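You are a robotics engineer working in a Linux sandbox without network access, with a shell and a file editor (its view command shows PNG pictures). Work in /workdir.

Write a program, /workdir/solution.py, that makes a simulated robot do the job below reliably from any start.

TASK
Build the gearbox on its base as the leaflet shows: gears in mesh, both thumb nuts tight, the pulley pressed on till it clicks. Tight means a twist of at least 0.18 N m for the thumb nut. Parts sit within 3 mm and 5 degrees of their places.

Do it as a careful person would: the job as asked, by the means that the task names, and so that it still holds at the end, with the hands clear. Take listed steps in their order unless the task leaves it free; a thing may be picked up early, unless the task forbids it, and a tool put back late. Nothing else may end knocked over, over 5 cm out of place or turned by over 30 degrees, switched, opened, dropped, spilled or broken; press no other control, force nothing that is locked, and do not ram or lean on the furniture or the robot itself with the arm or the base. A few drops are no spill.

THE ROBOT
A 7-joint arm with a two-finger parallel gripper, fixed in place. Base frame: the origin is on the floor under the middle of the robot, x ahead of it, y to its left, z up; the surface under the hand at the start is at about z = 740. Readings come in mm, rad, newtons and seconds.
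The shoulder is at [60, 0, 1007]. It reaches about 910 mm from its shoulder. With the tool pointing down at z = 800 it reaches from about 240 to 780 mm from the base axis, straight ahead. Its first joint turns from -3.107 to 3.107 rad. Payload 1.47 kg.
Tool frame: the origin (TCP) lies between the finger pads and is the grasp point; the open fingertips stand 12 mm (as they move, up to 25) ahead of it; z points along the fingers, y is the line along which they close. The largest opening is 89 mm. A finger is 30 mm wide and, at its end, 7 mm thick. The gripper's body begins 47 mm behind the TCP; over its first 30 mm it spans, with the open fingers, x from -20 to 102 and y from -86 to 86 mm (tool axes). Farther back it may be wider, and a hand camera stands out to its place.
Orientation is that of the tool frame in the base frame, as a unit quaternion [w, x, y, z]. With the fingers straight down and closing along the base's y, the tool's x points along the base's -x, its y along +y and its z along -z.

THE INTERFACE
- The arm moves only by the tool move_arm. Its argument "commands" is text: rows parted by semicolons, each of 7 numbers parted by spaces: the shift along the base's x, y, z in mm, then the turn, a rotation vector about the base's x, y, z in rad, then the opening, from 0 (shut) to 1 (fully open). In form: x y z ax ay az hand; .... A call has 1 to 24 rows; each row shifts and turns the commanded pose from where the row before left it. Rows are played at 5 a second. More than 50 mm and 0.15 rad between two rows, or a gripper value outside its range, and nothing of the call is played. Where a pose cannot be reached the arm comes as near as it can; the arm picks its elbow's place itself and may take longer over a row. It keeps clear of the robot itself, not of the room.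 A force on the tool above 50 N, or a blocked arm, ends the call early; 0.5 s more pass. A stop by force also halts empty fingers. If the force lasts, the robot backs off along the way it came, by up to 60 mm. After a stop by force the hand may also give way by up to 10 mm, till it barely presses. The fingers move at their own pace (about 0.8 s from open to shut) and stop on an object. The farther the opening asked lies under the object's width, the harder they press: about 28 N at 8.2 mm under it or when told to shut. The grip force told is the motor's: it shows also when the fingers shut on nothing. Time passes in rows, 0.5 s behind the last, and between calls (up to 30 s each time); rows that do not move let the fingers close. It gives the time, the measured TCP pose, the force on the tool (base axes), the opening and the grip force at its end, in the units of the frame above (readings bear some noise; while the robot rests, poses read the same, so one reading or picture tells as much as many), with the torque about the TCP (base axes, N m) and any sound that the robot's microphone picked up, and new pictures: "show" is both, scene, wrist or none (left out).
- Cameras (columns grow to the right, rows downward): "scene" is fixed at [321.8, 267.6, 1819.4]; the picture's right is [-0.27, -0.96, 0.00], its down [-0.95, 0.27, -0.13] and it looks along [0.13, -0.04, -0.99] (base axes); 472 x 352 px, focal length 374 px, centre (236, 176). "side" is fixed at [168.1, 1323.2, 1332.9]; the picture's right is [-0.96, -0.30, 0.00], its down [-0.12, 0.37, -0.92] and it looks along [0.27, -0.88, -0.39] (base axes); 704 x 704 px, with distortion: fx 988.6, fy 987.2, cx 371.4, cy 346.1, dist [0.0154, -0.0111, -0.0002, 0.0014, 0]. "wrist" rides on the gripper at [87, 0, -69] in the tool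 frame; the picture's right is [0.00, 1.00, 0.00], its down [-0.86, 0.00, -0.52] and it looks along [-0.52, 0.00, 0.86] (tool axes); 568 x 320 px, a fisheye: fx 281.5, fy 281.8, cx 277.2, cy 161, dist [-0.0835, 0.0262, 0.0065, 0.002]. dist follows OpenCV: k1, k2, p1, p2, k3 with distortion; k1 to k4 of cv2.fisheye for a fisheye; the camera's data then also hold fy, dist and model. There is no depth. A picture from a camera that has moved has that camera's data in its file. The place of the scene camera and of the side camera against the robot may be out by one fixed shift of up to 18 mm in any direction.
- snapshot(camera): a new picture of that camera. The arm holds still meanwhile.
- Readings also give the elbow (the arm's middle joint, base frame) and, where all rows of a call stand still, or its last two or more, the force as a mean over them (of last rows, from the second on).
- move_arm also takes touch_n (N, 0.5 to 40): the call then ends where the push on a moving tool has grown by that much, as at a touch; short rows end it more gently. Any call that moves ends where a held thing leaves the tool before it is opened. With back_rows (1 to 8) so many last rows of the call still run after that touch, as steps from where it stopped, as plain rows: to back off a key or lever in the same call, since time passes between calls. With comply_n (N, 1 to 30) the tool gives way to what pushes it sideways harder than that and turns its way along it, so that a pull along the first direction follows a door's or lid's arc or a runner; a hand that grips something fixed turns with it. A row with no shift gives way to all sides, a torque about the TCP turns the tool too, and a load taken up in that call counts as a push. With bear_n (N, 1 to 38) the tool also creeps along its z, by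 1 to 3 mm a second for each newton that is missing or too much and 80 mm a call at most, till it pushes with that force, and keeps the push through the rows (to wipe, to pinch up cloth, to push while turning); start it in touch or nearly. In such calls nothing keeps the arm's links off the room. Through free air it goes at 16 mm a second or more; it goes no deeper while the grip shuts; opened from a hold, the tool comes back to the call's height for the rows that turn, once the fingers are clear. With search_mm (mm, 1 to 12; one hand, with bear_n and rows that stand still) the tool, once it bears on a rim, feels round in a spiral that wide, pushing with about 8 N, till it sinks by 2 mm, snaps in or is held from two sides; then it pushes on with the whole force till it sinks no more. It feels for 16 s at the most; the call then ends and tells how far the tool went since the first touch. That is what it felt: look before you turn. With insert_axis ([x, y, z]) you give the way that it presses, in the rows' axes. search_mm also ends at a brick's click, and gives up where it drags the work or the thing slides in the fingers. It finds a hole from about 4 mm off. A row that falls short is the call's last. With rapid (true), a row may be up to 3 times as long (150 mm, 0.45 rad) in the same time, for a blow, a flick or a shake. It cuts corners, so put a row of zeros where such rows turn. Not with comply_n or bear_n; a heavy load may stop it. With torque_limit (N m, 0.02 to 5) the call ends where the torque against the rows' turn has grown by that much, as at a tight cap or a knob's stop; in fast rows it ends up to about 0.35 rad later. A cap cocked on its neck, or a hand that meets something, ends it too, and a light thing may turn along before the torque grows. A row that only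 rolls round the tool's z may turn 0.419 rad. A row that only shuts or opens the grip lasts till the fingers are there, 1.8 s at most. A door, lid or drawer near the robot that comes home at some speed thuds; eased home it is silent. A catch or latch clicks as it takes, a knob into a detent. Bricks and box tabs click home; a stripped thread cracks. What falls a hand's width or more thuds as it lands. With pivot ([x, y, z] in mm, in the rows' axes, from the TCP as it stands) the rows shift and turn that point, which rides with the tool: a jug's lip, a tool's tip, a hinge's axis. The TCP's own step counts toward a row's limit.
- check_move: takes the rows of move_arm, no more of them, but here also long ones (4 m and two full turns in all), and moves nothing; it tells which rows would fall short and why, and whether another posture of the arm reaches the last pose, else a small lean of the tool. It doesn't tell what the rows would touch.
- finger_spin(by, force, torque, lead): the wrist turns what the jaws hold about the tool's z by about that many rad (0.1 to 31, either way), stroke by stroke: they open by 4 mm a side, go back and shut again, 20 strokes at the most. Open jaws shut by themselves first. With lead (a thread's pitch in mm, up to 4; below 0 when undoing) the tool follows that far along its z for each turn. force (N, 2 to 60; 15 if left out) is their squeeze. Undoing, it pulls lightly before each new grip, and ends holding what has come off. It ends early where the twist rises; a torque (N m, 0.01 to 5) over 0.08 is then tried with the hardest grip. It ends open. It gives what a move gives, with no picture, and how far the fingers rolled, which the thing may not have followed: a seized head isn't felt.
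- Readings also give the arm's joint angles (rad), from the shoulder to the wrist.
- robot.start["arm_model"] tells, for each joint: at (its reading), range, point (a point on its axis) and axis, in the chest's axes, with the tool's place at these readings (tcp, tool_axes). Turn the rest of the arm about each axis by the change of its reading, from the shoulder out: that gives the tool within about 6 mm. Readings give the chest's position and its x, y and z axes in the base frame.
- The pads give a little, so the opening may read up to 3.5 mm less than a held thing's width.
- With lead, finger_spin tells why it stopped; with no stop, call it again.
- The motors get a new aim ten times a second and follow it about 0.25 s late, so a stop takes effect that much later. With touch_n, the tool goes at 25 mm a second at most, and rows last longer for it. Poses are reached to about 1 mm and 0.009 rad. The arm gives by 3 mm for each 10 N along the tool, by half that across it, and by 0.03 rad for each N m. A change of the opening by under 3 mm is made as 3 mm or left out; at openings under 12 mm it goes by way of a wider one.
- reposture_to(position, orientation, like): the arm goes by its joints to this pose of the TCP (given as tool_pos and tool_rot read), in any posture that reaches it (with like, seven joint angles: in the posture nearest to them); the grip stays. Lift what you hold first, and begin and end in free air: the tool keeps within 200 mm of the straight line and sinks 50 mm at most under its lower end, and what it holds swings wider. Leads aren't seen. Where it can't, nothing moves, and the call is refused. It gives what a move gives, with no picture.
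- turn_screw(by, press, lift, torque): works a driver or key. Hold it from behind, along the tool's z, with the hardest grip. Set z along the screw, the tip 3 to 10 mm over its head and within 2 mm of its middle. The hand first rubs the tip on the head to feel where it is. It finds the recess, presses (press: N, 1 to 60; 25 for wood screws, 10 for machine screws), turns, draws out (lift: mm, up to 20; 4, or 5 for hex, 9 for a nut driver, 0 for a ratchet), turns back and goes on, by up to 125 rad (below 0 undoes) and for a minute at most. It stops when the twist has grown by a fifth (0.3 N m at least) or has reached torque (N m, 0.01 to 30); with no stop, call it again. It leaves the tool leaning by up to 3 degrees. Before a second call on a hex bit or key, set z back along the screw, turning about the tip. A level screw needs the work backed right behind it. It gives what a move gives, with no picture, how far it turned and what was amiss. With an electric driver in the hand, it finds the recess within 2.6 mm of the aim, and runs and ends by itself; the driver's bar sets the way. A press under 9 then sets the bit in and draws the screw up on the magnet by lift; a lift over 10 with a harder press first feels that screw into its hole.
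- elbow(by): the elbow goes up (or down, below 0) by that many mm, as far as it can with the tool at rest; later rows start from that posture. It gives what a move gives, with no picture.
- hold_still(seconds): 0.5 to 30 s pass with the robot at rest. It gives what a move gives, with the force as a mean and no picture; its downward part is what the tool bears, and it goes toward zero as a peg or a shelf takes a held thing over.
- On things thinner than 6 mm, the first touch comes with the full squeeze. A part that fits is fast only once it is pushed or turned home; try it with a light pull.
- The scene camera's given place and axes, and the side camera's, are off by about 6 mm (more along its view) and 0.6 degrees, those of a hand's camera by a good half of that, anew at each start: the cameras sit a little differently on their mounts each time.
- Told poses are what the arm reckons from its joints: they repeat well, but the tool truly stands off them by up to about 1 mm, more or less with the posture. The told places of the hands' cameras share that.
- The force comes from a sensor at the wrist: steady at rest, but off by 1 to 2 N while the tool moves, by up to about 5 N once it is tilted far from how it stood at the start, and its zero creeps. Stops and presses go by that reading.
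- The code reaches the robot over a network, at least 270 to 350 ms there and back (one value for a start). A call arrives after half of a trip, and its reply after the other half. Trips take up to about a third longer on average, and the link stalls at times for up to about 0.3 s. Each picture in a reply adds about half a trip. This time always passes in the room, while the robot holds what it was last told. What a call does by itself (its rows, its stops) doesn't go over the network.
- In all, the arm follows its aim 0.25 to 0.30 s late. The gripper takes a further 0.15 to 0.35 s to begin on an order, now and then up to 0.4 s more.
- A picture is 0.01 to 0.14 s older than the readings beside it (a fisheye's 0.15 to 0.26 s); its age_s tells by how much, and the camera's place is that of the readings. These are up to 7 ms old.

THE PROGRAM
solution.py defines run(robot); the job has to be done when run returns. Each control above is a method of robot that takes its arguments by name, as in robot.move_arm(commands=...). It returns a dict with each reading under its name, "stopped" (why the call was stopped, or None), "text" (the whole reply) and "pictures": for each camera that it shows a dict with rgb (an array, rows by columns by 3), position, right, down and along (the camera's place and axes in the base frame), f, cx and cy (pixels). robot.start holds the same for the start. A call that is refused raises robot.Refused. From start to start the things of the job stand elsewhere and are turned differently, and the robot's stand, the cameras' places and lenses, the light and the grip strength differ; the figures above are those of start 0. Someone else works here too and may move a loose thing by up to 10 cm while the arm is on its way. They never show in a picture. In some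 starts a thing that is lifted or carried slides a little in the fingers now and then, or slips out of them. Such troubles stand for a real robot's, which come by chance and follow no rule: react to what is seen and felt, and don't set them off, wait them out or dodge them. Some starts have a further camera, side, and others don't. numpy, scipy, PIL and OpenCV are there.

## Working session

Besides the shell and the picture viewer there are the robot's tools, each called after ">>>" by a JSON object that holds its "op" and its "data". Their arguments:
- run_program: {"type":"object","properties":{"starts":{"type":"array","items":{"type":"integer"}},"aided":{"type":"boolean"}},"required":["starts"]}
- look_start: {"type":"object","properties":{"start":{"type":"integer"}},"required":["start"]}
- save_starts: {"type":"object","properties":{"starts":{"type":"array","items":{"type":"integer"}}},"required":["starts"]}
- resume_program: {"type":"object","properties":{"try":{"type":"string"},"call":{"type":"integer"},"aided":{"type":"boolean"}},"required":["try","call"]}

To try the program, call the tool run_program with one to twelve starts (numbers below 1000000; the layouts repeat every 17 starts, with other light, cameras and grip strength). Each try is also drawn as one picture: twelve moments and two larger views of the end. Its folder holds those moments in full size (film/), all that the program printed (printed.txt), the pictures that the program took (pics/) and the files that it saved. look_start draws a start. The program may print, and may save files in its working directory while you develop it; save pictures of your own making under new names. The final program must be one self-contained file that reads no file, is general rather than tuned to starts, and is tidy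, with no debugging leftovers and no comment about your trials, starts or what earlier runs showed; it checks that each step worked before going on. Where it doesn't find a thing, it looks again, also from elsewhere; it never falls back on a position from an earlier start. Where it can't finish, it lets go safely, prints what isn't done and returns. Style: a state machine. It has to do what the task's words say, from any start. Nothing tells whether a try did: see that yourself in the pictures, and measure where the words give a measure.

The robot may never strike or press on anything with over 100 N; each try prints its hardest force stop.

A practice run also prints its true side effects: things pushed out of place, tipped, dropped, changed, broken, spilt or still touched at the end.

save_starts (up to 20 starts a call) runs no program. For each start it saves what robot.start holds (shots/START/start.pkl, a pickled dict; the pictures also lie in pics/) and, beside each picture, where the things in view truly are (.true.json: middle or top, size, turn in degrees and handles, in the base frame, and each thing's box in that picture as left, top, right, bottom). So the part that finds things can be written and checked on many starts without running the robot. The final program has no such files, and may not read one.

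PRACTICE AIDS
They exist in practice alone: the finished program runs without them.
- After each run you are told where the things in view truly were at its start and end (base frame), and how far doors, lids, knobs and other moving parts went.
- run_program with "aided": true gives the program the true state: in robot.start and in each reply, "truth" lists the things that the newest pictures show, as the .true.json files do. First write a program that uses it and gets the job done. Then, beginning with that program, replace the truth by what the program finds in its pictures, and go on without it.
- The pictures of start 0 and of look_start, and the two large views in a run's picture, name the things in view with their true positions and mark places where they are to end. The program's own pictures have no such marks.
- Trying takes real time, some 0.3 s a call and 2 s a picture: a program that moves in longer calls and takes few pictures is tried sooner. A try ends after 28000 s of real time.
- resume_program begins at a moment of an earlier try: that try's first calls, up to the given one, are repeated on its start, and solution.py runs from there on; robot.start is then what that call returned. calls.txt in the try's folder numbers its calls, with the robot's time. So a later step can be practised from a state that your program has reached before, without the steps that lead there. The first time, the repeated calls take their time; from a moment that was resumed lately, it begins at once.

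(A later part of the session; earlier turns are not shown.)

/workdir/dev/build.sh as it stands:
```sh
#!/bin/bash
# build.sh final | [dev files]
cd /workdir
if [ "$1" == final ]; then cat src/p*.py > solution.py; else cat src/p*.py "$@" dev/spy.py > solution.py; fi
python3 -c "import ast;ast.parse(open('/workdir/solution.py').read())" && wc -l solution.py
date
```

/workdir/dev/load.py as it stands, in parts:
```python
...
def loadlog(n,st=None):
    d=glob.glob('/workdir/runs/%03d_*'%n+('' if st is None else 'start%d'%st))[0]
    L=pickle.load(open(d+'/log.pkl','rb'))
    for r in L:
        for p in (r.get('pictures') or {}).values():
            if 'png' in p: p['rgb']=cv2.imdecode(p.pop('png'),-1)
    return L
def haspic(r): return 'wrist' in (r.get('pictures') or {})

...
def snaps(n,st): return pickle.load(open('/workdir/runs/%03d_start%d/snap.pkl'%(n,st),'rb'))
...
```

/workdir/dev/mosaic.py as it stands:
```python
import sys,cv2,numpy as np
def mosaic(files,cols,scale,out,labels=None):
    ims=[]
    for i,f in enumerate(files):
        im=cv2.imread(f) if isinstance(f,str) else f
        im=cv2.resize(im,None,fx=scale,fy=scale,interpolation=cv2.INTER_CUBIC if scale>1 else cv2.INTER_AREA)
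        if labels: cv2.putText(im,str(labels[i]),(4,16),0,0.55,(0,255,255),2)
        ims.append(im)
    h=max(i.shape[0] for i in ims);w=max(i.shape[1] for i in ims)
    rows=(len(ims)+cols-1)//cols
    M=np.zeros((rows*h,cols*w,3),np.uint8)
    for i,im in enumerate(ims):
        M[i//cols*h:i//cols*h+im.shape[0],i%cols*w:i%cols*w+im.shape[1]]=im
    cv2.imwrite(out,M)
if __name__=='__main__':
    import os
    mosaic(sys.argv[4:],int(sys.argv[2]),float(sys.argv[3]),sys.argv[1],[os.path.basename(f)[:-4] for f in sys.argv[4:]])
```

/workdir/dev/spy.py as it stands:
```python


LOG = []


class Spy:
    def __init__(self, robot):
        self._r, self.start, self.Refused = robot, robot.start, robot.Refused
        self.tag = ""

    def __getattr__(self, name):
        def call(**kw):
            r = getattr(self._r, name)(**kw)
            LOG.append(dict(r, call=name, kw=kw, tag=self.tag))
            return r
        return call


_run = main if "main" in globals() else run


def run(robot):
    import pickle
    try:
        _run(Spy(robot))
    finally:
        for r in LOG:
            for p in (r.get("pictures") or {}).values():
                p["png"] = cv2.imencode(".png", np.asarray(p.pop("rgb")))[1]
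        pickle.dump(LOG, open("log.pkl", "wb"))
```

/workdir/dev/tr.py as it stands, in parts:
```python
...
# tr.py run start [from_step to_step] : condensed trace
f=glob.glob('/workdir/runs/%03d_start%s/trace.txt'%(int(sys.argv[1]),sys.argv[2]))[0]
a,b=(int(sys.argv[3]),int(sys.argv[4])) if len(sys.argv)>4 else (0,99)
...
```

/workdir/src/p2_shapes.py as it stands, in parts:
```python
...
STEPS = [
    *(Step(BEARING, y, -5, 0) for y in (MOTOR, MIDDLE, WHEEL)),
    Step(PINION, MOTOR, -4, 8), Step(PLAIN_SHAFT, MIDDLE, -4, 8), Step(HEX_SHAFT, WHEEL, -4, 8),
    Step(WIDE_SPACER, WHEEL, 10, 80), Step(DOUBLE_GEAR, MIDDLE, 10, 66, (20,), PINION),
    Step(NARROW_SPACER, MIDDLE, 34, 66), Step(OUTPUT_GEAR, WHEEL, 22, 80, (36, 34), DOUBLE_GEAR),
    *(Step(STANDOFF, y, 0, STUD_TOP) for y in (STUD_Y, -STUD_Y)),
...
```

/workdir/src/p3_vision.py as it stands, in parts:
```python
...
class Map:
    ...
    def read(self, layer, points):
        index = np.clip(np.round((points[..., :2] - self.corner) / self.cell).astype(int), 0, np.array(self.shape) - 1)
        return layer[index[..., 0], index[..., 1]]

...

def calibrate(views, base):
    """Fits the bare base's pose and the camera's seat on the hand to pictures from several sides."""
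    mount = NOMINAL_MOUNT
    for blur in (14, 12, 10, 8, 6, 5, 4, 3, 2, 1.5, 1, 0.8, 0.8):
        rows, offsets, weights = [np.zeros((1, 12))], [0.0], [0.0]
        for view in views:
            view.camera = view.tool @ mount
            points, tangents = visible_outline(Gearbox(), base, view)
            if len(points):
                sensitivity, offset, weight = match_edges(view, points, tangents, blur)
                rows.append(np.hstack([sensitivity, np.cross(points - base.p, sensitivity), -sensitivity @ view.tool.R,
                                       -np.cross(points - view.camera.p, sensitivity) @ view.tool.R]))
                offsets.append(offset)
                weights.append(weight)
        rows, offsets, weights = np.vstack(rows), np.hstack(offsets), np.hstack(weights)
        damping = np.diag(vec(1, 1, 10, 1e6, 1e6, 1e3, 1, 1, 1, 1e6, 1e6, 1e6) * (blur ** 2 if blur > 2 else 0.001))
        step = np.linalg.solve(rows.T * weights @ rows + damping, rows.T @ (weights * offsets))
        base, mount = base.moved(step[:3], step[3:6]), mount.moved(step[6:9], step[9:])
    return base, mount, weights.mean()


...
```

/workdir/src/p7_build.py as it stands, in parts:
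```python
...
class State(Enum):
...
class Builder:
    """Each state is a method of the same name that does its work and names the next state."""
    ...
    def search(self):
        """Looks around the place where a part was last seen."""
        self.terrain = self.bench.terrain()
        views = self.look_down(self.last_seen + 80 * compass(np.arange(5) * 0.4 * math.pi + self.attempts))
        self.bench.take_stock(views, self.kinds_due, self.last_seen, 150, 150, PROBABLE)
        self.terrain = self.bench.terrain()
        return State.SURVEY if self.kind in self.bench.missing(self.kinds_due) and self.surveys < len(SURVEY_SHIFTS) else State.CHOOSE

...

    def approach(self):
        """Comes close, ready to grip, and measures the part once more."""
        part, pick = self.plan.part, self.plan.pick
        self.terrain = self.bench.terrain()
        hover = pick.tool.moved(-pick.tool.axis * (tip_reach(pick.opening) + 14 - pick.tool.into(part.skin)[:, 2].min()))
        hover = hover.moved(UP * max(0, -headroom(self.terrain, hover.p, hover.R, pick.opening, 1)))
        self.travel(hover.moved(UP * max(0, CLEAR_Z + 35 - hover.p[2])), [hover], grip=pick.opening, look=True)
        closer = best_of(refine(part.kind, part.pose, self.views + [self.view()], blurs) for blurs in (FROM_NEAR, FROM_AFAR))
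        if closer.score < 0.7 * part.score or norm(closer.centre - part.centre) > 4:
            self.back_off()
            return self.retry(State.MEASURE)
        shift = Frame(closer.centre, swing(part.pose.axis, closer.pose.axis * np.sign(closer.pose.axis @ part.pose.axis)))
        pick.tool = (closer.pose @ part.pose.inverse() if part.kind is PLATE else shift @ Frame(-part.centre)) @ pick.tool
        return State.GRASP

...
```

>>> {"op": "run_program", "data": {"starts": [34,39,8,10], "aided": true}}

```text
start 34: the program ran to its end; ended at 1580 s after 379 calls; force stops 0; side effects: none; picture: runs/018_start34/film.png
truly, at the start (base frame, mm): flange bearing middle [472.0, 514.0, 757.0], turned -117.0 degrees; flange bearing middle [589.0, 372.0, 757.0], turned 156.0 degrees; flange bearing middle [590.0, 325.0, 757.0], turned 95.0 degrees; flange bearing middle [518.0, 420.0, 757.0], turned -90.0 degrees; flange bearing middle [460.0, 360.0, 757.0], turned -90.0 degrees; flange bearing middle [523.0, 548.0, 746.0], turned 2.0 degrees; pinion shaft middle [630.0, 550.0, 779.0], turned 170.0 degrees; plain shaft middle [642.0, 420.0, 787.0], turned -90.0 degrees; hex shaft middle [642.0, 360.0, 794.0], turned -90.0 degrees; double gear middle [459.0, 29.0, 761.0], turned -127.0 degrees; wide spacer middle [463.0, -211.0, 746.0], turned -157.0 degrees; output gear middle [708.0, -188.0, 752.0], turned 51.0 degrees; narrow spacer middle [477.0, -113.0, 757.0], turned 69.0 degrees; long standoff middle [521.0, 48.0, 747.0], turned -180.0 degrees; long standoff middle [642.0, -56.0, 775.0], turned -90.0 degrees; bearing plate middle [570.0, -80.0, 764.0], turned -90.0 degrees
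truly, at the end (base frame, mm): flange bearing middle [584.0, 209.0, 817.0], turned -117.0 degrees; flange bearing middle [584.0, 170.0, 817.0], turned 156.0 degrees; flange bearing middle [584.0, 170.0, 764.0], turned 114.0 degrees; flange bearing middle [584.0, 209.0, 764.0], turned -90.0 degrees; flange bearing middle [584.0, 131.0, 764.0], turned -88.0 degrees; flange bearing middle [584.0, 132.0, 817.0], turned -13.0 degrees; pinion shaft middle [584.0, 209.0, 797.0], turned -135.0 degrees; plain shaft middle [584.0, 170.0, 793.0], turned -58.0 degrees; hex shaft middle [584.0, 132.0, 800.0], turned -33.0 degrees; double gear middle [584.0, 170.0, 784.0], turned -113.0 degrees; wide spacer middle [584.0, 131.0, 778.0], turned -91.0 degrees; output gear middle [584.0, 132.0, 796.0], turned 85.0 degrees; narrow spacer middle [584.0, 170.0, 802.0], turned 68.0 degrees; long standoff middle [583.0, 90.0, 786.0], turned 9.0 degrees; long standoff middle [584.0, 250.0, 786.0], turned -90.0 degrees; bearing plate middle [584.0, 170.0, 813.0], turned -91.0 degrees
The gearbox is built.

start 39: the program ran to its end; ended at 1384 s after 368 calls; force stops 0; side effects: none; picture: runs/018_start39/film.png
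truly, at the start (base frame, mm): flange bearing middle [599.0, 399.0, 757.0], turned -15.0 degrees; flange bearing middle [534.0, 415.0, 757.0], turned -79.0 degrees; flange bearing middle [465.0, 351.0, 757.0], turned -85.0 degrees; flange bearing middle [523.0, 356.0, 757.0], turned -85.0 degrees; flange bearing middle [470.0, 292.0, 757.0], turned -85.0 degrees; flange bearing middle [528.0, 296.0, 757.0], turned -85.0 degrees; pinion shaft middle [482.0, 403.0, 790.0], turned 130.0 degrees; plain shaft middle [647.0, 366.0, 787.0], turned -85.0 degrees; hex shaft middle [651.0, 306.0, 794.0], turned -85.0 degrees; double gear middle [471.0, -31.0, 763.0], turned 61.0 degrees; wide spacer middle [569.0, -284.0, 746.0], turned -61.0 degrees; output gear middle [490.0, -226.0, 763.0], turned -141.0 degrees; narrow spacer middle [619.0, -148.0, 757.0], turned 169.0 degrees; long standoff middle [504.0, -147.0, 775.0], turned 25.0 degrees; long standoff middle [639.0, -5.0, 747.0], turned -6.0 degrees; bearing plate middle [570.0, -130.0, 764.0], turned -90.0 degrees
truly, at the end (base frame, mm): flange bearing middle [585.0, 159.0, 764.0], turned 66.0 degrees; flange bearing middle [584.0, 82.0, 817.0], turned -79.0 degrees; flange bearing middle [584.0, 82.0, 764.0], turned -86.0 degrees; flange bearing middle [584.0, 120.0, 764.0], turned -87.0 degrees; flange bearing middle [585.0, 159.0, 817.0], turned -86.0 degrees; flange bearing middle [584.0, 120.0, 817.0], turned -87.0 degrees; pinion shaft middle [585.0, 159.0, 797.0], turned 151.0 degrees; plain shaft middle [584.0, 120.0, 793.0], turned -88.0 degrees; hex shaft middle [584.0, 82.0, 800.0], turned -102.0 degrees; double gear middle [584.0, 120.0, 784.0], turned 44.0 degrees; wide spacer middle [584.0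, 82.0, 778.0], turned -67.0 degrees; output gear middle [584.0, 82.0, 796.0], turned -165.0 degrees; narrow spacer middle [584.0, 120.0, 802.0], turned -102.0 degrees; long standoff middle [585.0, 200.0, 786.0], turned 25.0 degrees; long standoff middle [584.0, 40.0, 786.0], turned 176.0 degrees; bearing plate middle [584.0, 120.0, 813.0], turned -90.0 degrees
The gearbox is built.

start 8: the program ran to its end; ended at 1339 s after 361 calls; force stops 0; side effects: none; picture: runs/018_start8/film.png
truly, at the start (base frame, mm): flange bearing middle [638.0, 238.0, 757.0], turned -137.0 degrees; flange bearing middle [588.0, 257.0, 757.0], turned -176.0 degrees; flange bearing middle [642.0, 329.0, 757.0], turned -94.0 degrees; flange bearing middle [576.0, 163.0, 752.0], turned 47.0 degrees; flange bearing middle [526.0, 247.0, 757.0], turned -96.0 degrees; flange bearing middle [518.0, 295.0, 757.0], turned 164.0 degrees; pinion shaft middle [692.0, 330.0, 791.0], turned -90.0 degrees; plain shaft middle [692.0, 270.0, 787.0], turned -90.0 degrees; hex shaft middle [692.0, 210.0, 794.0], turned -90.0 degrees; double gear middle [520.0, -137.0, 763.0], turned -127.0 degrees; wide spacer middle [714.0, -355.0, 746.0], turned -6.0 degrees; output gear middle [597.0, -383.0, 752.0], turned 44.0 degrees; narrow spacer middle [672.0, -141.0, 757.0], turned -104.0 degrees; long standoff middle [514.0, -236.0, 775.0], turned -175.0 degrees; long standoff middle [680.0, -195.0, 775.0], turned -93.0 degrees; bearing plate middle [607.0, -216.0, 764.0], turned -93.0 degrees
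truly, at the end (base frame, mm): flange bearing middle [635.0, 59.0, 817.0], turned -139.0 degrees; flange bearing middle [634.0, 20.0, 764.0], turned -176.0 degrees; flange bearing middle [635.0, 59.0, 764.0], turned -144.0 degrees; flange bearing middle [634.0, -18.0, 817.0], turned 64.0 degrees; flange bearing middle [634.0, 20.0, 817.0], turned -97.0 degrees; flange bearing middle [634.0, -18.0, 764.0], turned 163.0 degrees; pinion shaft middle [635.0, 59.0, 797.0], turned -69.0 degrees; plain shaft middle [634.0, 21.0, 793.0], turned -90.0 degrees; hex shaft middle [634.0, -18.0, 800.0], turned -15.0 degrees; double gear middle [634.0, 21.0, 784.0], turned -143.0 degrees; wide spacer middle [634.0, -18.0, 778.0], turned -173.0 degrees; output gear middle [634.0, -18.0, 796.0], turned 102.0 degrees; narrow spacer middle [634.0, 21.0, 802.0], turned 5.0 degrees; long standoff middle [634.0, 100.0, 786.0], turned -166.0 degrees; long standoff middle [634.0, -60.0, 786.0], turned -93.0 degrees; bearing plate middle [634.0, 20.0, 813.0], turned -90.0 degrees
The gearbox is built.

start 10: the program ran to its end; ended at 1338 s after 348 calls; force stops 0; side effects: none; picture: runs/018_start10/film.png
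truly, at the start (base frame, mm): flange bearing middle [460.0, 330.0, 757.0], turned -90.0 degrees; flange bearing middle [597.0, 380.0, 751.0], turned -135.0 degrees; flange bearing middle [460.0, 270.0, 757.0], turned -90.0 degrees; flange bearing middle [586.0, 222.0, 757.0], turned -179.0 degrees; flange bearing middle [456.0, 164.0, 753.0], turned 70.0 degrees; flange bearing middle [518.0, 210.0, 757.0], turned -90.0 degrees; pinion shaft middle [470.0, 378.0, 779.0], turned -98.0 degrees; plain shaft middle [642.0, 270.0, 787.0], turned -90.0 degrees; hex shaft middle [642.0, 210.0, 794.0], turned -90.0 degrees; double gear middle [468.0, -147.0, 763.0], turned -110.0 degrees; wide spacer middle [459.0, -348.0, 749.0], turned 179.0 degrees; output gear middle [388.0, -302.0, 752.0], turned 177.0 degrees; narrow spacer middle [642.0, -254.0, 757.0], turned -90.0 degrees; long standoff middle [469.0, -251.0, 775.0], turned 168.0 degrees; long standoff middle [642.0, -206.0, 775.0], turned -90.0 degrees; bearing plate middle [570.0, -230.0, 764.0], turned -90.0 degrees
truly, at the end (base frame, mm): flange bearing middle [585.0, 59.0, 764.0], turned -94.0 degrees; flange bearing middle [584.0, 20.0, 817.0], turned -140.0 degrees; flange bearing middle [585.0, 59.0, 817.0], turned -146.0 degrees; flange bearing middle [585.0, -18.0, 764.0], turned -117.0 degrees; flange bearing middle [584.0, -18.0, 817.0], turned -121.0 degrees; flange bearing middle [585.0, 20.0, 764.0], turned -90.0 degrees; pinion shaft middle [585.0, 59.0, 797.0], turned -99.0 degrees; plain shaft middle [584.0, 20.0, 793.0], turned -87.0 degrees; hex shaft middle [585.0, -18.0, 800.0], turned -48.0 degrees; double gear middle [584.0, 21.0, 784.0], turned -102.0 degrees; wide spacer middle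 [585.0, -18.0, 778.0], turned 34.0 degrees; output gear middle [584.0, -18.0, 796.0], turned -110.0 degrees; narrow spacer middle [584.0, 21.0, 802.0], turned -81.0 degrees; long standoff middle [585.0, 101.0, 786.0], turned -172.0 degrees; long standoff middle [584.0, -59.0, 786.0], turned -90.0 degrees; bearing plate middle [585.0, 20.0, 813.0], turned -90.0 degrees
The gearbox is built.
```

```bash
cd /workdir && cp -r src bak/src_c && cat > dev/odd.py <<'E'
import sys,glob,re
# odd.py run : only irregular trace lines
NORMAL={'choose':'MEASUR','measure':'APPROA','approach':'GRASP','grasp':'CARRY','carry':'ALIGN','align':'INSERT','insert':'RELEAS','release':'VERIFY','verify':'ADVANC','advance':'CHOOSE','calibrate':'SURVEY','finish':'END'}
for f in sorted(glob.glob('/workdir/runs/%03d_start%s/trace.txt'%(int(sys.argv[1]),sys.argv[2] if len(sys.argv)>2 else '*'))):
    print('==',f.split('/')[-2])
    for l in open(f):
        l=re.sub(r' +',' ',l.strip()).replace('[ ','[');w=l.split()
        if len(w)>4 and w[1].startswith('#'):
            odd=NORMAL.get(w[3])!=w[4][2:] or '{' in l
            nums=lambda k:[float(x) for x in re.search(k+r' ?\[([^\]]*)\]',l).group(1).split()] if re.search(k+r' ?\[',l) else [0]
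            if w[3]=='measure': odd|=' T0 ' not in l or 'False' in l or max(map(abs,nums('true')))>1.6
            if w[3]=='align': odd|=max(map(abs,nums('dheld')))>0 or max(map(abs,nums('true')))>1.8 or max(map(abs,nums('dbase')))>1.3
            if w[3]=='insert' and ' h ' in l:
                a,b=map(float,w[6].split('/'));odd|=a>b+1.5 or int(w[w.index('stops')+1])>2
                if 'MESH' in l and abs(a-36)<1: odd=False
            if w[3]=='verify':
                odd=w[4][2:] not in('ADVANC','SPIN','TIGHTE','PRESS') or 'views 0' not in l or float(w[7][1:])<.33
            if w[3]=='advance': odd=False
            if w[3]=='mesh': l=' '.join(w[1:4]+w[6:7])
            if w[3]=='spin': l=re.sub(r'12.566:[0-9.]*: ','+',l)
            if not odd: continue
        print(l[:230])
E
python3 dev/odd.py 18
```

```text
== 018_start10
46 #15 0 survey ->CHOOSE missing [] flange be:0.56T60 flange be:0.55T38 wide spac:0.72T90 thumb nut:0.59T16 hex shaft:0.53 cpu42
345 #102 6 measure ->APPROA wide spacer [-125.6 -368. -13.2] T90 s0.73 c10.6 w18 sl135 h-91 t45 o28.0 True |true [-0. -0.2 0. ] T90 cpu5
#153 9 mesh 35.0/22.0
673 #201 13 align ->INSERT dheld [0. -0. 2.8] dbase [0.7 -0.1 0. ]/0.73 turn 0.0 [-0. -0.1 0.5]-0/0.35 [-0. -0.1 2.8]-0/0.75 |true [-0.8 0.2 -0.4] T1
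684 #205 14 measure ->APPROA flange bearing [11.7 360.1 -10.8] T38 s0.65 c4.6 w28 sl30 h90 t8 o38.0 True |true [0. -0.1 -0.4] T38 cpu4
722 #217 15 measure ->APPROA flange bearing [-128.9 144.1 -9.3] T62 s0.59 c5.4 w28 sl30 h-90 t32 o38.0 True |true [0.1 -0.2 0. ] T59 cpu3
800 #243 16 spin ->VERIFY +++4.782:849.5:the twist at the wrist rose to the torqu
995 #255 16 tighten ->ADVANC 0.01 0.01 0.0 0.26 0.23 0.01 0.01 0.01
1014 #263 17 measure ->APPROA thumb nut [-55.3 360.7 -12.9] T17 s0.68 c2.1 w28.2 sl0 h91 t17 o38.2 True cpu3
1052 #275 17 spin ->VERIFY +++0.192:848.3:the twist at the wrist rose to the torqu
1221 #286 17 tighten ->ADVANC 0.0 0.01 0.01 0.22 0.19 0.21 0.25 0.24 0.01 0.01 0.01
1277 #309 18 press ->VERIFY None:881.5:None None:865.8:None 14:865.6:None 20:864.5:snap None:864.7:None None:874.2:None None:874.3:None {'snap', 'stopped in row 1: the held thing left the tool; the commanded pose is now the measur
END 318 calls [] 0 left
PROBE [-0.18, -0.2, -0.2, -0.25, -0.1, -0.07, -0.06, -0.05, -0.02]
PROBE [-0.18, -0.26, -0.21, -0.24, -0.17, -0.09, -0.05, -0.04, -0.03]
== 018_start34
46 #15 0 survey ->CHOOSE missing [] double ge:0.69T21 long stan:0.72T90 cpu36
360 #111 6 align ->INSERT dheld [0. 0. 0.] dbase [0.2 -2. 0. ]/0.74 turn 0.0 [-0. 0.1 -0.5]-0/0.58 [-0. -0.4 0.6]-0/0.47 |true [-0.3 0.8 -0.4] T0
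381 #118 7 measure ->APPROA double gear [-125.9 -140. -1.5] T20 s0.65 c1.3 w28 sl0 h92 t20 o38.0 True |true [-0.3 0.8 0. ] T21
406 #126 7 align ->INSERT dheld [0. 0. 0.] dbase [-0.1 2.1 0. ]/0.90 turn 4.4 [-0.1 0.1 -0.4]-0/0.48 [0.6 0.1 3.4]-0/0.09 |true [-0.7 0.6 0.3] T0
#152 9 mesh 34.9/22.0
553 #169 11 measure ->APPROA long standoff [-64.1 -123.1 -15.4] T90 s0.73 c9.3 w14 sl45 h90 t45 o24.0 True |true [0. 0.8 0. ] T90 cpu9
774 #240 16 spin ->VERIFY +++10.996:849.3:the twist at the wrist rose to the torqu
1017 #251 16 tighten ->ADVANC -0.01 0.0 0.0 0.1 0.13 0.14 0.15 0.19 0.17 0.24 0.17 0.17 0.15 0.01 0.0 0.0 0.16 0.14 0.15 0.16 0.15 0.17 0.21 0.23 0.01 0.0 0.0
1095 #289 17 spin ->VERIFY +++11.013:849.8: 12.182:849.7: 4.957:849.2:the twist at the wrist rose to the torqu
1442 #306 17 tighten ->ADVANC -0.01 0.01 0.0 0.18 0.16 0.18 0.17 0.22 0.15 0.15 0.17 0.2 0.15 0.01 0.0 -0.01 0.15 0.18 0.17 0.22 0.23 0.01 0.01 0.01
1517 #341 18 press ->VERIFY None:881.9:None None:866.2:None 14:865.9:None 20:864.9:snap None:865.0:None None:864.8:None {'snap'}
END 349 calls [] 0 left
PROBE [-0.11, -0.17, -0.15, -0.22, -0.14, -0.14, -0.12, -0.19, -0.14]
PROBE [-0.22, -0.11, -0.06, -0.15, -0.14, -0.14, -0.14, -0.14, -0.17]
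== 018_start39
46 #15 0 survey ->CHOOSE missing [] thumb nut:0.66T52 thumb nut:0.65T49 long stan:0.86T90 cpu41
#148 9 mesh 36.2/22.0
#151 9 mesh 35.9/22.0
#153 9 mesh 35.9/22.0
#154 9 mesh 36.0/22.0
#156 9 mesh 35.0/22.0
570 #172 11 measure ->APPROA long standoff [51.6 -125.7 -15.1] T90 s0.79 c9.6 w14 sl45 h82 t45 o24.0 True |true [1.2 0. 0. ] T90 cpu10
626 #185 11 verify ->ADVANC z 0.0 s0.62 views 2 |true [-0. 0.5 -0.1] T180
776 #235 16 measure ->APPROA thumb nut [-88.5 342.7 -10.5] T49 s0.66 c4.2 w28.2 sl30 h93 t19 o38.2 True
812 #247 16 spin ->VERIFY +++0.628:848.9:the twist at the wrist rose to the torqu
986 #258 16 tighten ->ADVANC 0.01 0.0 0.0 0.18 0.18 0.18 0.23 0.21 0.17 0.14 0.14 0.18 0.19 0.0 -0.01 0.0
1011 #274 17 measure ->APPROA thumb nut [17.5 351.3 -10.4] T51 s0.66 c7.7 w28.2 sl45 h79 t18 o38.2 True cpu3
1050 #286 17 spin ->VERIFY +++4.398:849.4:the twist at the wrist rose to the torqu
1242 #297 17 tighten ->ADVANC 0.0 0.0 0.04 0.22 0.18 0.22 -0.01 0.0 0.0
1284 #313 18 insert ->HOP h 77.1/64.2 F[0. 0.2 0.8] off[-0. -0. 0.] turn 0.0 stops 4
1295 #317 18 hop ->INSERT h 77.1/64.2 F[0. 0.2 0.8] off[-0. -1.7 0. ] turn 0.0 stops 0
1295 #317 18 insert ->HOP h 79.4/64.2 F[0.1 0.6 0.9] off[-0. -1.7 0. ] turn 0.0 stops 2
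1300 #319 18 hop ->INSERT h 79.4/64.2 F[0.1 0.6 0.9] off[0. 1.7 0. ] turn 0.0 stops 0
1300 #319 18 insert ->HOP h 74.5/64.2 F[0.3 -0.3 1. ] off[0.1 1.6 0. ] turn 0.0 stops 4
1310 #323 18 hop ->INSERT h 74.5/64.2 F[0.3 -0.3 1. ] off[-1.5 -0.8 0. ] turn 0.0 stops 0
1310 #323 18 insert ->RELEAS h 64.3/64.2 F[3.1 1.4 2.3] off[-0.4 0.1 0. ] turn 0.0 stops 3
1324 #330 18 press ->VERIFY None:881.5:None None:865.9:None 14:865.7:None 20:864.5:snap None:864.7:None None:863.3:None {'snap'}
END 338 calls [] 0 left
PROBE [-0.24, -0.13, -0.1, -0.08, -0.05, -0.04, -0.03, -0.03, -0.03]
PROBE [-0.16, -0.23, -0.15, -0.1, -0.06, -0.04, -0.03, -0.02, -0.03]
== 018_start8
46 #15 0 survey ->CHOOSE missing [] flange be:0.56T58 thumb nut:0.61T48 pulley:0.70T31 cpu35
#149 9 mesh 34.3/22.0
501 #155 9 verify ->ADVANC z -0.0 s0.27 views 0 |true [-0.7 0.4 -0.8] T0
574 #178 12 measure ->APPROA bearing plate [-27.9 -236.2 2. ] T1 s0.84 c1.5 w56 sl0 h87 t1 o66.0 True |true [-0.5 0.3 -0.8] T0
671 #212 15 measure ->APPROA flange bearing [-59.5 142. -10.2] T56 s0.53 c6.7 w28 sl45 h89 t11 o38.0 True |true [-0.3 0.3 -0.6] T54 cpu5
739 #235 16 spin ->VERIFY +++0.698:851.5:the twist at the wrist rose to the torqu
911 #246 16 tighten ->ADVANC 0.0 0.0 -0.03 0.17 0.19 0.14 0.19 0.19 0.2 0.14 0.17 0.2 0.17 -0.01 0.0 0.0
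935 #262 17 measure ->APPROA thumb nut [-75.3 358.8 -11.2] T47 s0.62 c4.0 w28.2 sl30 h93 t17 o38.2 True cpu3
974 #274 17 spin ->VERIFY +++11.205:850.4:the twist at the wrist rose to the torqu
1198 #285 17 tighten ->ADVANC 0.0 0.01 -0.03 0.11 0.18 0.18 0.18 0.17 0.23 0.18 0.16 0.16 0.19 0.0 0.0 0.02 0.12 0.17 0.16 0.18 0.2 0.24 0.0 0.0 0.0
1240 #310 18 measure ->APPROA pulley [33.7 359. -8.2] T30 s0.74 c4.4 w32 sl30 h75 t10 o42.0 True
1280 #322 18 press ->VERIFY None:882.7:None None:866.4:None 14:866.0:None 20:865.1:snap None:865.3:None None:875.0:None None:875.1:None {'snap', 'stopped in row 1: the held thing left the tool; the commanded pose is now the measur
END 331 calls [] 0 left
PROBE [-0.2, -0.19, -0.09, -0.06, -0.03, -0.02, 0.01, -0.02, -0.03]
PROBE [-0.13, -0.11, -0.15, -0.19, -0.21, -0.15, -0.14, -0.18, -0.16]
```

View /workdir/runs/018_start34/film.png

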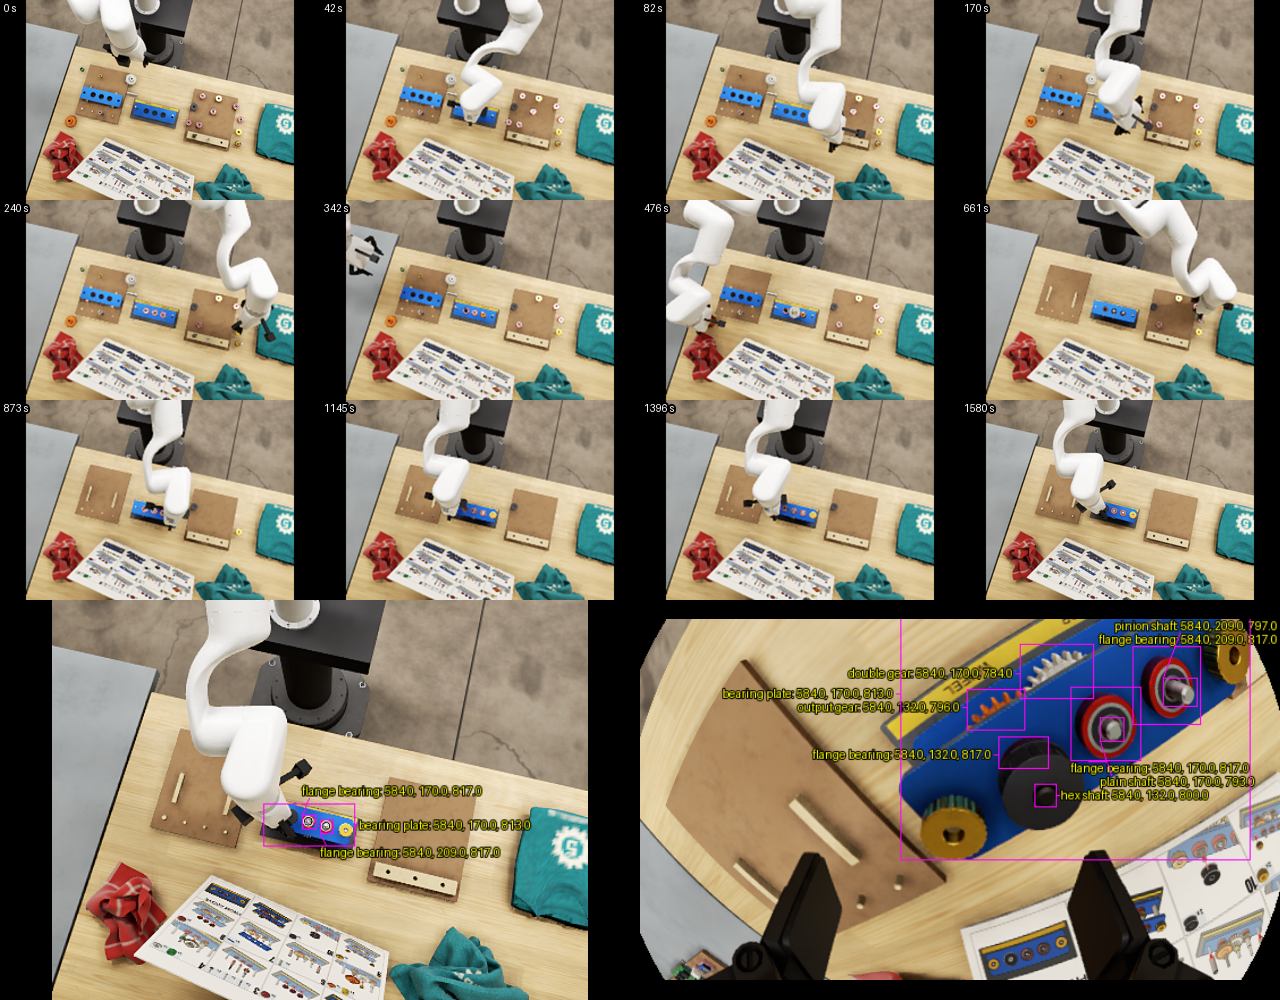

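```bash
cd /workdir && grep -h "T1[0-9][0-9]" runs/018_*/trace.txt | sed 's/  */ /g' | cut -c1-150; cat > /tmp/e.py <<'E'
exec(open('/workdir/dev/load.py').read())
L=loadlog(18,39);S=snaps(18,39)
for i in range(312,327):
    r=L[i];print(i,r['kw'].get('touch_n'),r['tool_pos'],r['opening'],r['contact_force'],(r['stopped'] or '')[:100])
ims=[]
for i in range(160,192):
    r=L[i]
    if haspic(r) and ('release' in r['tag'] or 'carry' in r['tag'] or 'approach' in r['tag']) and r['tag'][:2] in('10','11'):
        ims.append(r['pictures']['wrist']['rgb'][40:280,160:400,::-1].copy())
for i in range(305,330):
    r=L[i]
    if haspic(r) and ('release' in r['tag'] or 'carry' in r['tag'] ): ims.append(r['pictures']['wrist']['rgb'][40:280,160:400,::-1].copy())
mosaic(ims,4,1.5,'/workdir/view/a.png')
for n,st in((18,39),(18,34),(18,8),(18,10),(17,0),(17,4),(17,5),(15,11),(15,7)):
    print(st,np.median([r['finger_force'] for r in loadlog(n,st) if r.get('finger_force',0)>10]))
E
python3 /tmp/e.py; grep " 18 " runs/018_start39/trace.txt | head -7 | sed 's/  */ /g'
```

```text
 594 #178 11 align ->INSERT dheld [0. 0. 0.] dbase [ 0.9 -0.6 0. ]/0.72 turn 0.0 [ 0. -0.1 1.1]0/0.18 [ 0. -0.1 1.1]0/0.18 |true [-0.5 0.9 -1.2] T177 
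 609 #183 11 verify ->ADVANC z 14.6 s0.37 views 0 |true [-0.5 0.2 -0.4] T180 
 613 #181 11 align ->INSERT dheld [0. 0. 0.] dbase [ 0.1 -0.7 0. ]/0.73 turn 0.0 [-0. 0.1 -0.3]-0/0.34 [-0. 0.1 2.7]-0/0.20 |true [-0.1 -0.6 0.6] T179
 626 #185 11 verify ->ADVANC z 0.0 s0.62 views 2 |true [-0. 0.5 -0.1] T180 
312 None [584.5, 82.1, 882.1] 31.6 [0.3, 0.0, 0.8] 
313 3 [583.9, 82.4, 867.9] 31.6 [0.4, -0.1, 1.6] stopped in row 13: the force on the tool changed by as much as was asked; the commanded pose now lie
314 4 [583.8, 82.7, 868.0] 31.6 [0.2, -0.3, 1.5] stopped in row 7: the force on the tool changed by as much as was asked; the commanded pose now lies
315 5 [584.5, 81.8, 867.4] 31.6 [0.2, 0.2, 0.6] stopped in row 8: the force on the tool changed by as much as was asked; the commanded pose now lies
316 7 [583.9, 83.6, 867.2] 31.6 [0.3, 0.2, 1.6] stopped in row 7: the force on the tool changed by as much as was asked; the commanded pose now lies
317 3 [584.7, 81.5, 869.1] 31.6 [0.4, 0.2, 1.3] stopped in row 8: the force on the tool changed by as much as was asked; the commanded pose now lies
318 4 [584.2, 80.8, 869.5] 31.6 [0.4, 0.6, 1.7] stopped in row 8: the force on the tool changed by as much as was asked; the commanded pose now lies
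319 3 [584.1, 83.5, 867.3] 31.6 [0.4, -0.2, 1.3] stopped in row 14: the force on the tool changed by as much as was asked; the commanded pose now lie
320 4 [583.2, 84.7, 867.4] 31.6 [0.9, -0.5, 0.7] stopped in row 7: the force on the tool changed by as much as was asked; the commanded pose now lies
321 5 [584.8, 83.9, 864.6] 31.6 [0.4, 0.2, 1.5] stopped in row 8: the force on the tool changed by as much as was asked; the commanded pose now lies
322 7 [584.3, 84.4, 864.6] 31.6 [0.6, -0.3, 1.8] stopped in row 6: the force on the tool changed by as much as was asked; the commanded pose now lies
323 3 [583.2, 83.4, 867.6] 31.6 [2.4, 1.8, 0.3] stopped in row 4: the force on the tool changed by as much as was asked; the commanded pose now lies
324 4 [583.5, 82.5, 867.4] 31.6 [2.6, 3.0, 0.5] stopped in row 7: the force on the tool changed by as much as was asked; the commanded pose now lies
325 5 [583.1, 81.5, 864.8] 31.6 [2.9, 1.3, 0.8] stopped in row 8: the force on the tool changed by as much as was asked; the commanded pose now lies
326 7 [583.4, 81.5, 854.4] 31.6 [3.4, 1.4, 3.1] 
39 27.9
34 27.9
8 23.9
10 27.8
0 27.9
4 25.9
5 23.9
11 27.9
7 27.9
 1262 #306 18 choose ->MEASUR pulley [ 22.9 178.6 -3.6] T0 s0.79 J3 -0.0 
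 1262 #306 18 measure ->APPROA pulley [ 22.6 179. -3.6] T0 s0.76 c1.0 w32 sl0 h20 t0 o42.0 True 
 1268 #308 18 approach ->GRASP shift [ 0. -0.1 0. ] 0.74/T0/z751.1 0.74/T0/z751.0 
 1273 #309 18 grasp ->CARRY opening 31.6 F[0.1 0. 1.5] 
 1279 #312 18 carry ->ALIGN 
 1284 #313 18 align ->INSERT dheld [0. 0. 0.] dbase [-0.6 0.3 0. ]/0.81 turn 0.0 [-0. -0.3 0.4]-0/0.62 [-0. -0.4 0.6]-0/0.61 
 1284 #313 18 insert ->HOP h 77.1/64.2 F[0. 0.2 0.8] off[-0. -0. 0.] turn 0.0 stops 4 
```

View /workdir/view/a.png

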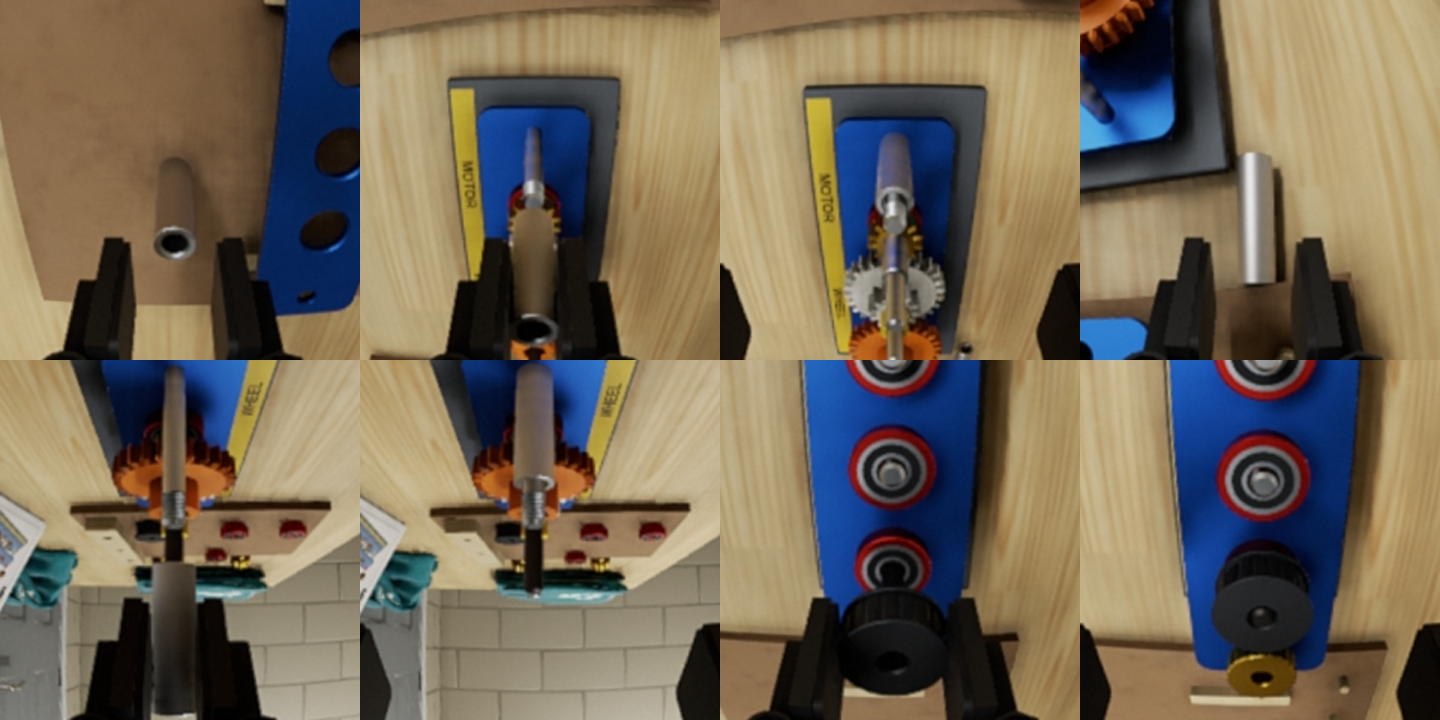

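```bash
cd /workdir && rm -f PROBE && cat > dev/drops.py <<'E'


import random as _random
_carry, _dropped, _rng = Builder.carry, set(), _random.Random()
DROP_SHARE, DROP_STEPS = 0.6, range(19)


def _drop_carry(b):
    n = len(STEPS) - len(b.todo)
    if not _dropped:
        _rng.seed(repr(b.bench.base.p))
    if n not in _dropped and n in DROP_STEPS and _rng.random() < DROP_SHARE:
        def move_arm(commands, **kw):
            del b.robot.move_arm
            rows = [r.split() for r in commands.split(";")]
            rows += [["0"] * 7] * 2
            k = _rng.randrange(0, len(rows) - 2)
            for r in rows[k:]:
                r[6] = f"{(b.arm.opening + 3.5) / 88.8:.3f}"
            b.robot.move_arm(commands="; ".join(" ".join(r) for r in rows[:min(24, k + 3)]))
            return dict(b.robot.move_arm(commands="0 0 0 0 0 0 0"), stopped="INJECTED: the held thing left the tool")
        b.robot.move_arm = move_arm
    _dropped.add(n)
    return _carry(b)


Builder.carry = _drop_carry
Builder.spin = lambda b: State.ADVANCE
E
dev/build.sh dev/trace.py dev/drops.py
```

```text
2089 solution.py
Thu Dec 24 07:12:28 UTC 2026
```

>>> {"op": "run_program", "data": {"starts": [1,2,6,12], "aided": true}}

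```text
start 1: the program ran to its end; ended at 2528 s after 1001 calls; force stops 0; side effects: none; picture: runs/019_start1/film.png
truly, at the start (base frame, mm): flange bearing middle [510.0, 380.0, 757.0], turned -90.0 degrees; flange bearing middle [642.0, 454.0, 746.0], turned 112.0 degrees; flange bearing middle [523.0, 308.0, 757.0], turned -155.0 degrees; flange bearing middle [568.0, 320.0, 757.0], turned -90.0 degrees; flange bearing middle [510.0, 260.0, 757.0], turned -90.0 degrees; flange bearing middle [581.0, 225.0, 757.0], turned 36.0 degrees; pinion shaft middle [701.0, 443.0, 779.0], turned 146.0 degrees; plain shaft middle [692.0, 320.0, 787.0], turned -90.0 degrees; hex shaft middle [692.0, 260.0, 794.0], turned -90.0 degrees; double gear middle [530.0, -132.0, 763.0], turned -90.0 degrees; wide spacer middle [642.0, -318.0, 746.0], turned -140.0 degrees; output gear middle [547.0, -243.0, 763.0], turned 86.0 degrees; narrow spacer middle [692.0, -204.0, 757.0], turned -90.0 degrees; long standoff middle [692.0, -108.0, 775.0], turned -90.0 degrees; long standoff middle [692.0, -156.0, 775.0], turned -90.0 degrees; bearing plate middle [620.0, -180.0, 764.0], turned -90.0 degrees
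truly, at the end (base frame, mm): flange bearing middle [635.0, 70.0, 764.0], turned -94.0 degrees; flange bearing middle [642.0, 454.0, 746.0], turned 112.0 degrees; flange bearing middle [635.0, 109.0, 764.0], turned -115.0 degrees; flange bearing middle [630.0, 205.0, 746.0], turned 28.0 degrees; flange bearing middle [510.0, 260.0, 757.0], turned -90.0 degrees; flange bearing middle [635.0, 32.0, 764.0], turned 35.0 degrees; pinion shaft middle [635.0, 109.0, 797.0], turned -154.0 degrees; plain shaft middle [635.0, 70.0, 785.0], turned 13.0 degrees; hex shaft middle [635.0, 32.0, 800.0], turned -86.0 degrees; double gear middle [515.0, 129.0, 752.0], turned -104.0 degrees; wide spacer middle [635.0, 32.0, 778.0], turned -154.0 degrees; output gear middle [547.0, -243.0, 763.0], turned 86.0 degrees; narrow spacer middle [692.0, -204.0, 757.0], turned -90.0 degrees; long standoff middle [692.0, -108.0, 775.0], turned -90.0 degrees; long standoff middle [692.0, -156.0, 775.0], turned -90.0 degrees; bearing plate middle [620.0, -180.0, 764.0], turned -90.0 degrees
Not done: double gear not fitted, narrow spacer not fitted, output gear not fitted, long standoff not fitted, long standoff not fitted, bearing plate not fitted, flange bearing not fitted, flange bearing not fitted, flange bearing not fitted, thumb nut not fitted, thumb nut not fitted, pulley not fitted

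start 2: the program ran to its end; ended at 1610 s after 507 calls; force stops 0; side effects: none; picture: runs/019_start2/film.png
truly, at the start (base frame, mm): flange bearing middle [701.0, 454.0, 746.0], turned -91.0 degrees; flange bearing middle [619.0, 446.0, 746.0], turned 178.0 degrees; flange bearing middle [510.0, 320.0, 757.0], turned -90.0 degrees; flange bearing middle [568.0, 320.0, 757.0], turned -90.0 degrees; flange bearing middle [510.0, 260.0, 757.0], turned -90.0 degrees; flange bearing middle [568.0, 260.0, 757.0], turned -90.0 degrees; pinion shaft middle [649.0, 321.0, 790.0], turned -76.0 degrees; plain shaft middle [692.0, 320.0, 787.0], turned -90.0 degrees; hex shaft middle [692.0, 260.0, 794.0], turned -90.0 degrees; double gear middle [512.0, -90.0, 763.0], turned -118.0 degrees; wide spacer middle [454.0, -229.0, 746.0], turned -140.0 degrees; output gear middle [755.0, -228.0, 752.0], turned 77.0 degrees; narrow spacer middle [692.0, -204.0, 757.0], turned -90.0 degrees; long standoff middle [692.0, -108.0, 775.0], turned -90.0 degrees; long standoff middle [564.0, -149.0, 775.0], turned 115.0 degrees; bearing plate middle [620.0, -180.0, 764.0], turned -90.0 degrees
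truly, at the end (base frame, mm): flange bearing middle [635.0, 32.0, 817.0], turned -41.0 degrees; flange bearing middle [634.0, 70.0, 817.0], turned -172.0 degrees; flange bearing middle [634.0, 109.0, 817.0], turned -85.0 degrees; flange bearing middle [634.0, 109.0, 764.0], turned -89.0 degrees; flange bearing middle [634.0, 70.0, 764.0], turned -20.0 degrees; flange bearing middle [635.0, 32.0, 764.0], turned -3.0 degrees; pinion shaft middle [634.0, 109.0, 797.0], turned 42.0 degrees; plain shaft middle [638.0, 91.0, 768.0], turned -84.0 degrees; hex shaft middle [635.0, 32.0, 800.0], turned -146.0 degrees; double gear middle [634.0, 70.0, 783.0], turned -136.0 degrees; wide spacer middle [635.0, 31.0, 778.0], turned -116.0 degrees; output gear middle [635.0, 32.0, 796.0], turned 154.0 degrees; narrow spacer middle [634.0, 70.0, 801.0], turned -90.0 degrees; long standoff middle [635.0, -10.0, 786.0], turned 146.0 degrees; long standoff middle [633.0, 150.0, 786.0], turned -177.0 degrees; bearing plate middle [634.0, 70.0, 813.0], turned -90.0 degrees
The gearbox is built.

start 6: the program ran to its end; ended at 1714 s after 580 calls; force stops 0; side effects: none; picture: runs/019_start6/film.png
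truly, at the start (base frame, mm): flange bearing middle [635.0, 453.0, 746.0], turned -145.0 degrees; flange bearing middle [588.0, 278.0, 757.0], turned -79.0 degrees; flange bearing middle [460.0, 320.0, 757.0], turned -90.0 degrees; flange bearing middle [581.0, 331.0, 757.0], turned 89.0 degrees; flange bearing middle [535.0, 248.0, 757.0], turned -152.0 degrees; flange bearing middle [494.0, 456.0, 746.0], turned 161.0 degrees; pinion shaft middle [642.0, 380.0, 791.0], turned -90.0 degrees; plain shaft middle [642.0, 320.0, 787.0], turned -90.0 degrees; hex shaft middle [642.0, 260.0, 794.0], turned -90.0 degrees; double gear middle [456.0, -116.0, 763.0], turned -30.0 degrees; wide spacer middle [702.0, -301.0, 746.0], turned 50.0 degrees; output gear middle [466.0, -264.0, 763.0], turned 6.0 degrees; narrow spacer middle [642.0, -204.0, 757.0], turned -90.0 degrees; long standoff middle [642.0, -108.0, 775.0], turned -90.0 degrees; long standoff middle [642.0, -156.0, 775.0], turned -90.0 degrees; bearing plate middle [570.0, -180.0, 764.0], turned -90.0 degrees
truly, at the end (base frame, mm): flange bearing middle [586.0, 32.0, 817.0], turned -120.0 degrees; flange bearing middle [585.0, 109.0, 817.0], turned -79.0 degrees; flange bearing middle [586.0, 71.0, 817.0], turned -116.0 degrees; flange bearing middle [585.0, 109.0, 764.0], turned 39.0 degrees; flange bearing middle [585.0, 71.0, 764.0], turned -151.0 degrees; flange bearing middle [586.0, 32.0, 764.0], turned 161.0 degrees; pinion shaft middle [585.0, 109.0, 797.0], turned 131.0 degrees; plain shaft middle [586.0, 71.0, 793.0], turned -99.0 degrees; hex shaft middle [421.0, -58.0, 747.0], turned -118.0 degrees; double gear middle [586.0, 71.0, 784.0], turned -24.0 degrees; wide spacer middle [584.0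, 35.0, 776.0], turned 164.0 degrees; output gear middle [585.0, 13.0, 787.0], turned 57.0 degrees; narrow spacer middle [585.0, 71.0, 802.0], turned -85.0 degrees; long standoff middle [585.0, -21.0, 786.0], turned -89.0 degrees; long standoff middle [585.0, 151.0, 786.0], turned -69.0 degrees; bearing plate middle [586.0, 71.0, 813.0], turned -90.0 degrees
Not done: pulley not fitted

start 12: the program ran to its end; ended at 1496 s after 500 calls; force stops 0; side effects: none; picture: runs/019_start12/film.png
truly, at the start (base frame, mm): flange bearing middle [657.0, 316.0, 757.0], turned -90.0 degrees; flange bearing middle [514.0, 396.0, 746.0], turned -136.0 degrees; flange bearing middle [516.0, 267.0, 757.0], turned -92.0 degrees; flange bearing middle [591.0, 322.0, 757.0], turned -43.0 degrees; flange bearing middle [539.0, 160.0, 753.0], turned 1.0 degrees; flange bearing middle [573.0, 206.0, 757.0], turned -92.0 degrees; pinion shaft middle [574.0, 371.0, 779.0], turned 93.0 degrees; plain shaft middle [698.0, 262.0, 787.0], turned -92.0 degrees; hex shaft middle [697.0, 202.0, 794.0], turned -92.0 degrees; double gear middle [513.0, -162.0, 763.0], turned 124.0 degrees; wide spacer middle [630.0, -367.0, 746.0], turned 80.0 degrees; output gear middle [489.0, -287.0, 763.0], turned 95.0 degrees; narrow spacer middle [571.0, -239.0, 757.0], turned -85.0 degrees; long standoff middle [692.0, -132.0, 775.0], turned -118.0 degrees; long standoff middle [692.0, -206.0, 775.0], turned -90.0 degrees; bearing plate middle [620.0, -230.0, 764.0], turned -90.0 degrees
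truly, at the end (base frame, mm): flange bearing middle [635.0, 59.0, 764.0], turned 0.0 degrees; flange bearing middle [635.0, 59.0, 817.0], turned -78.0 degrees; flange bearing middle [635.0, 20.0, 817.0], turned 57.0 degrees; flange bearing middle [635.0, 20.0, 764.0], turned -41.0 degrees; flange bearing middle [635.0, -18.0, 817.0], turned 159.0 degrees; flange bearing middle [635.0, -18.0, 764.0], turned -93.0 degrees; pinion shaft middle [635.0, 59.0, 797.0], turned 99.0 degrees; plain shaft middle [635.0, 20.0, 793.0], turned -102.0 degrees; hex shaft middle [635.0, -18.0, 800.0], turned -119.0 degrees; double gear middle [635.0, 20.0, 784.0], turned 142.0 degrees; wide spacer middle [636.0, -18.0, 778.0], turned 95.0 degrees; output gear middle [635.0, -18.0, 796.0], turned 122.0 degrees; narrow spacer middle [635.0, 20.0, 802.0], turned -6.0 degrees; long standoff middle [635.0, -60.0, 786.0], turned -118.0 degrees; long standoff middle [635.0, 100.0, 786.0], turned -90.0 degrees; bearing plate middle [635.0, 20.0, 813.0], turned -90.0 degrees
The gearbox is built.
```

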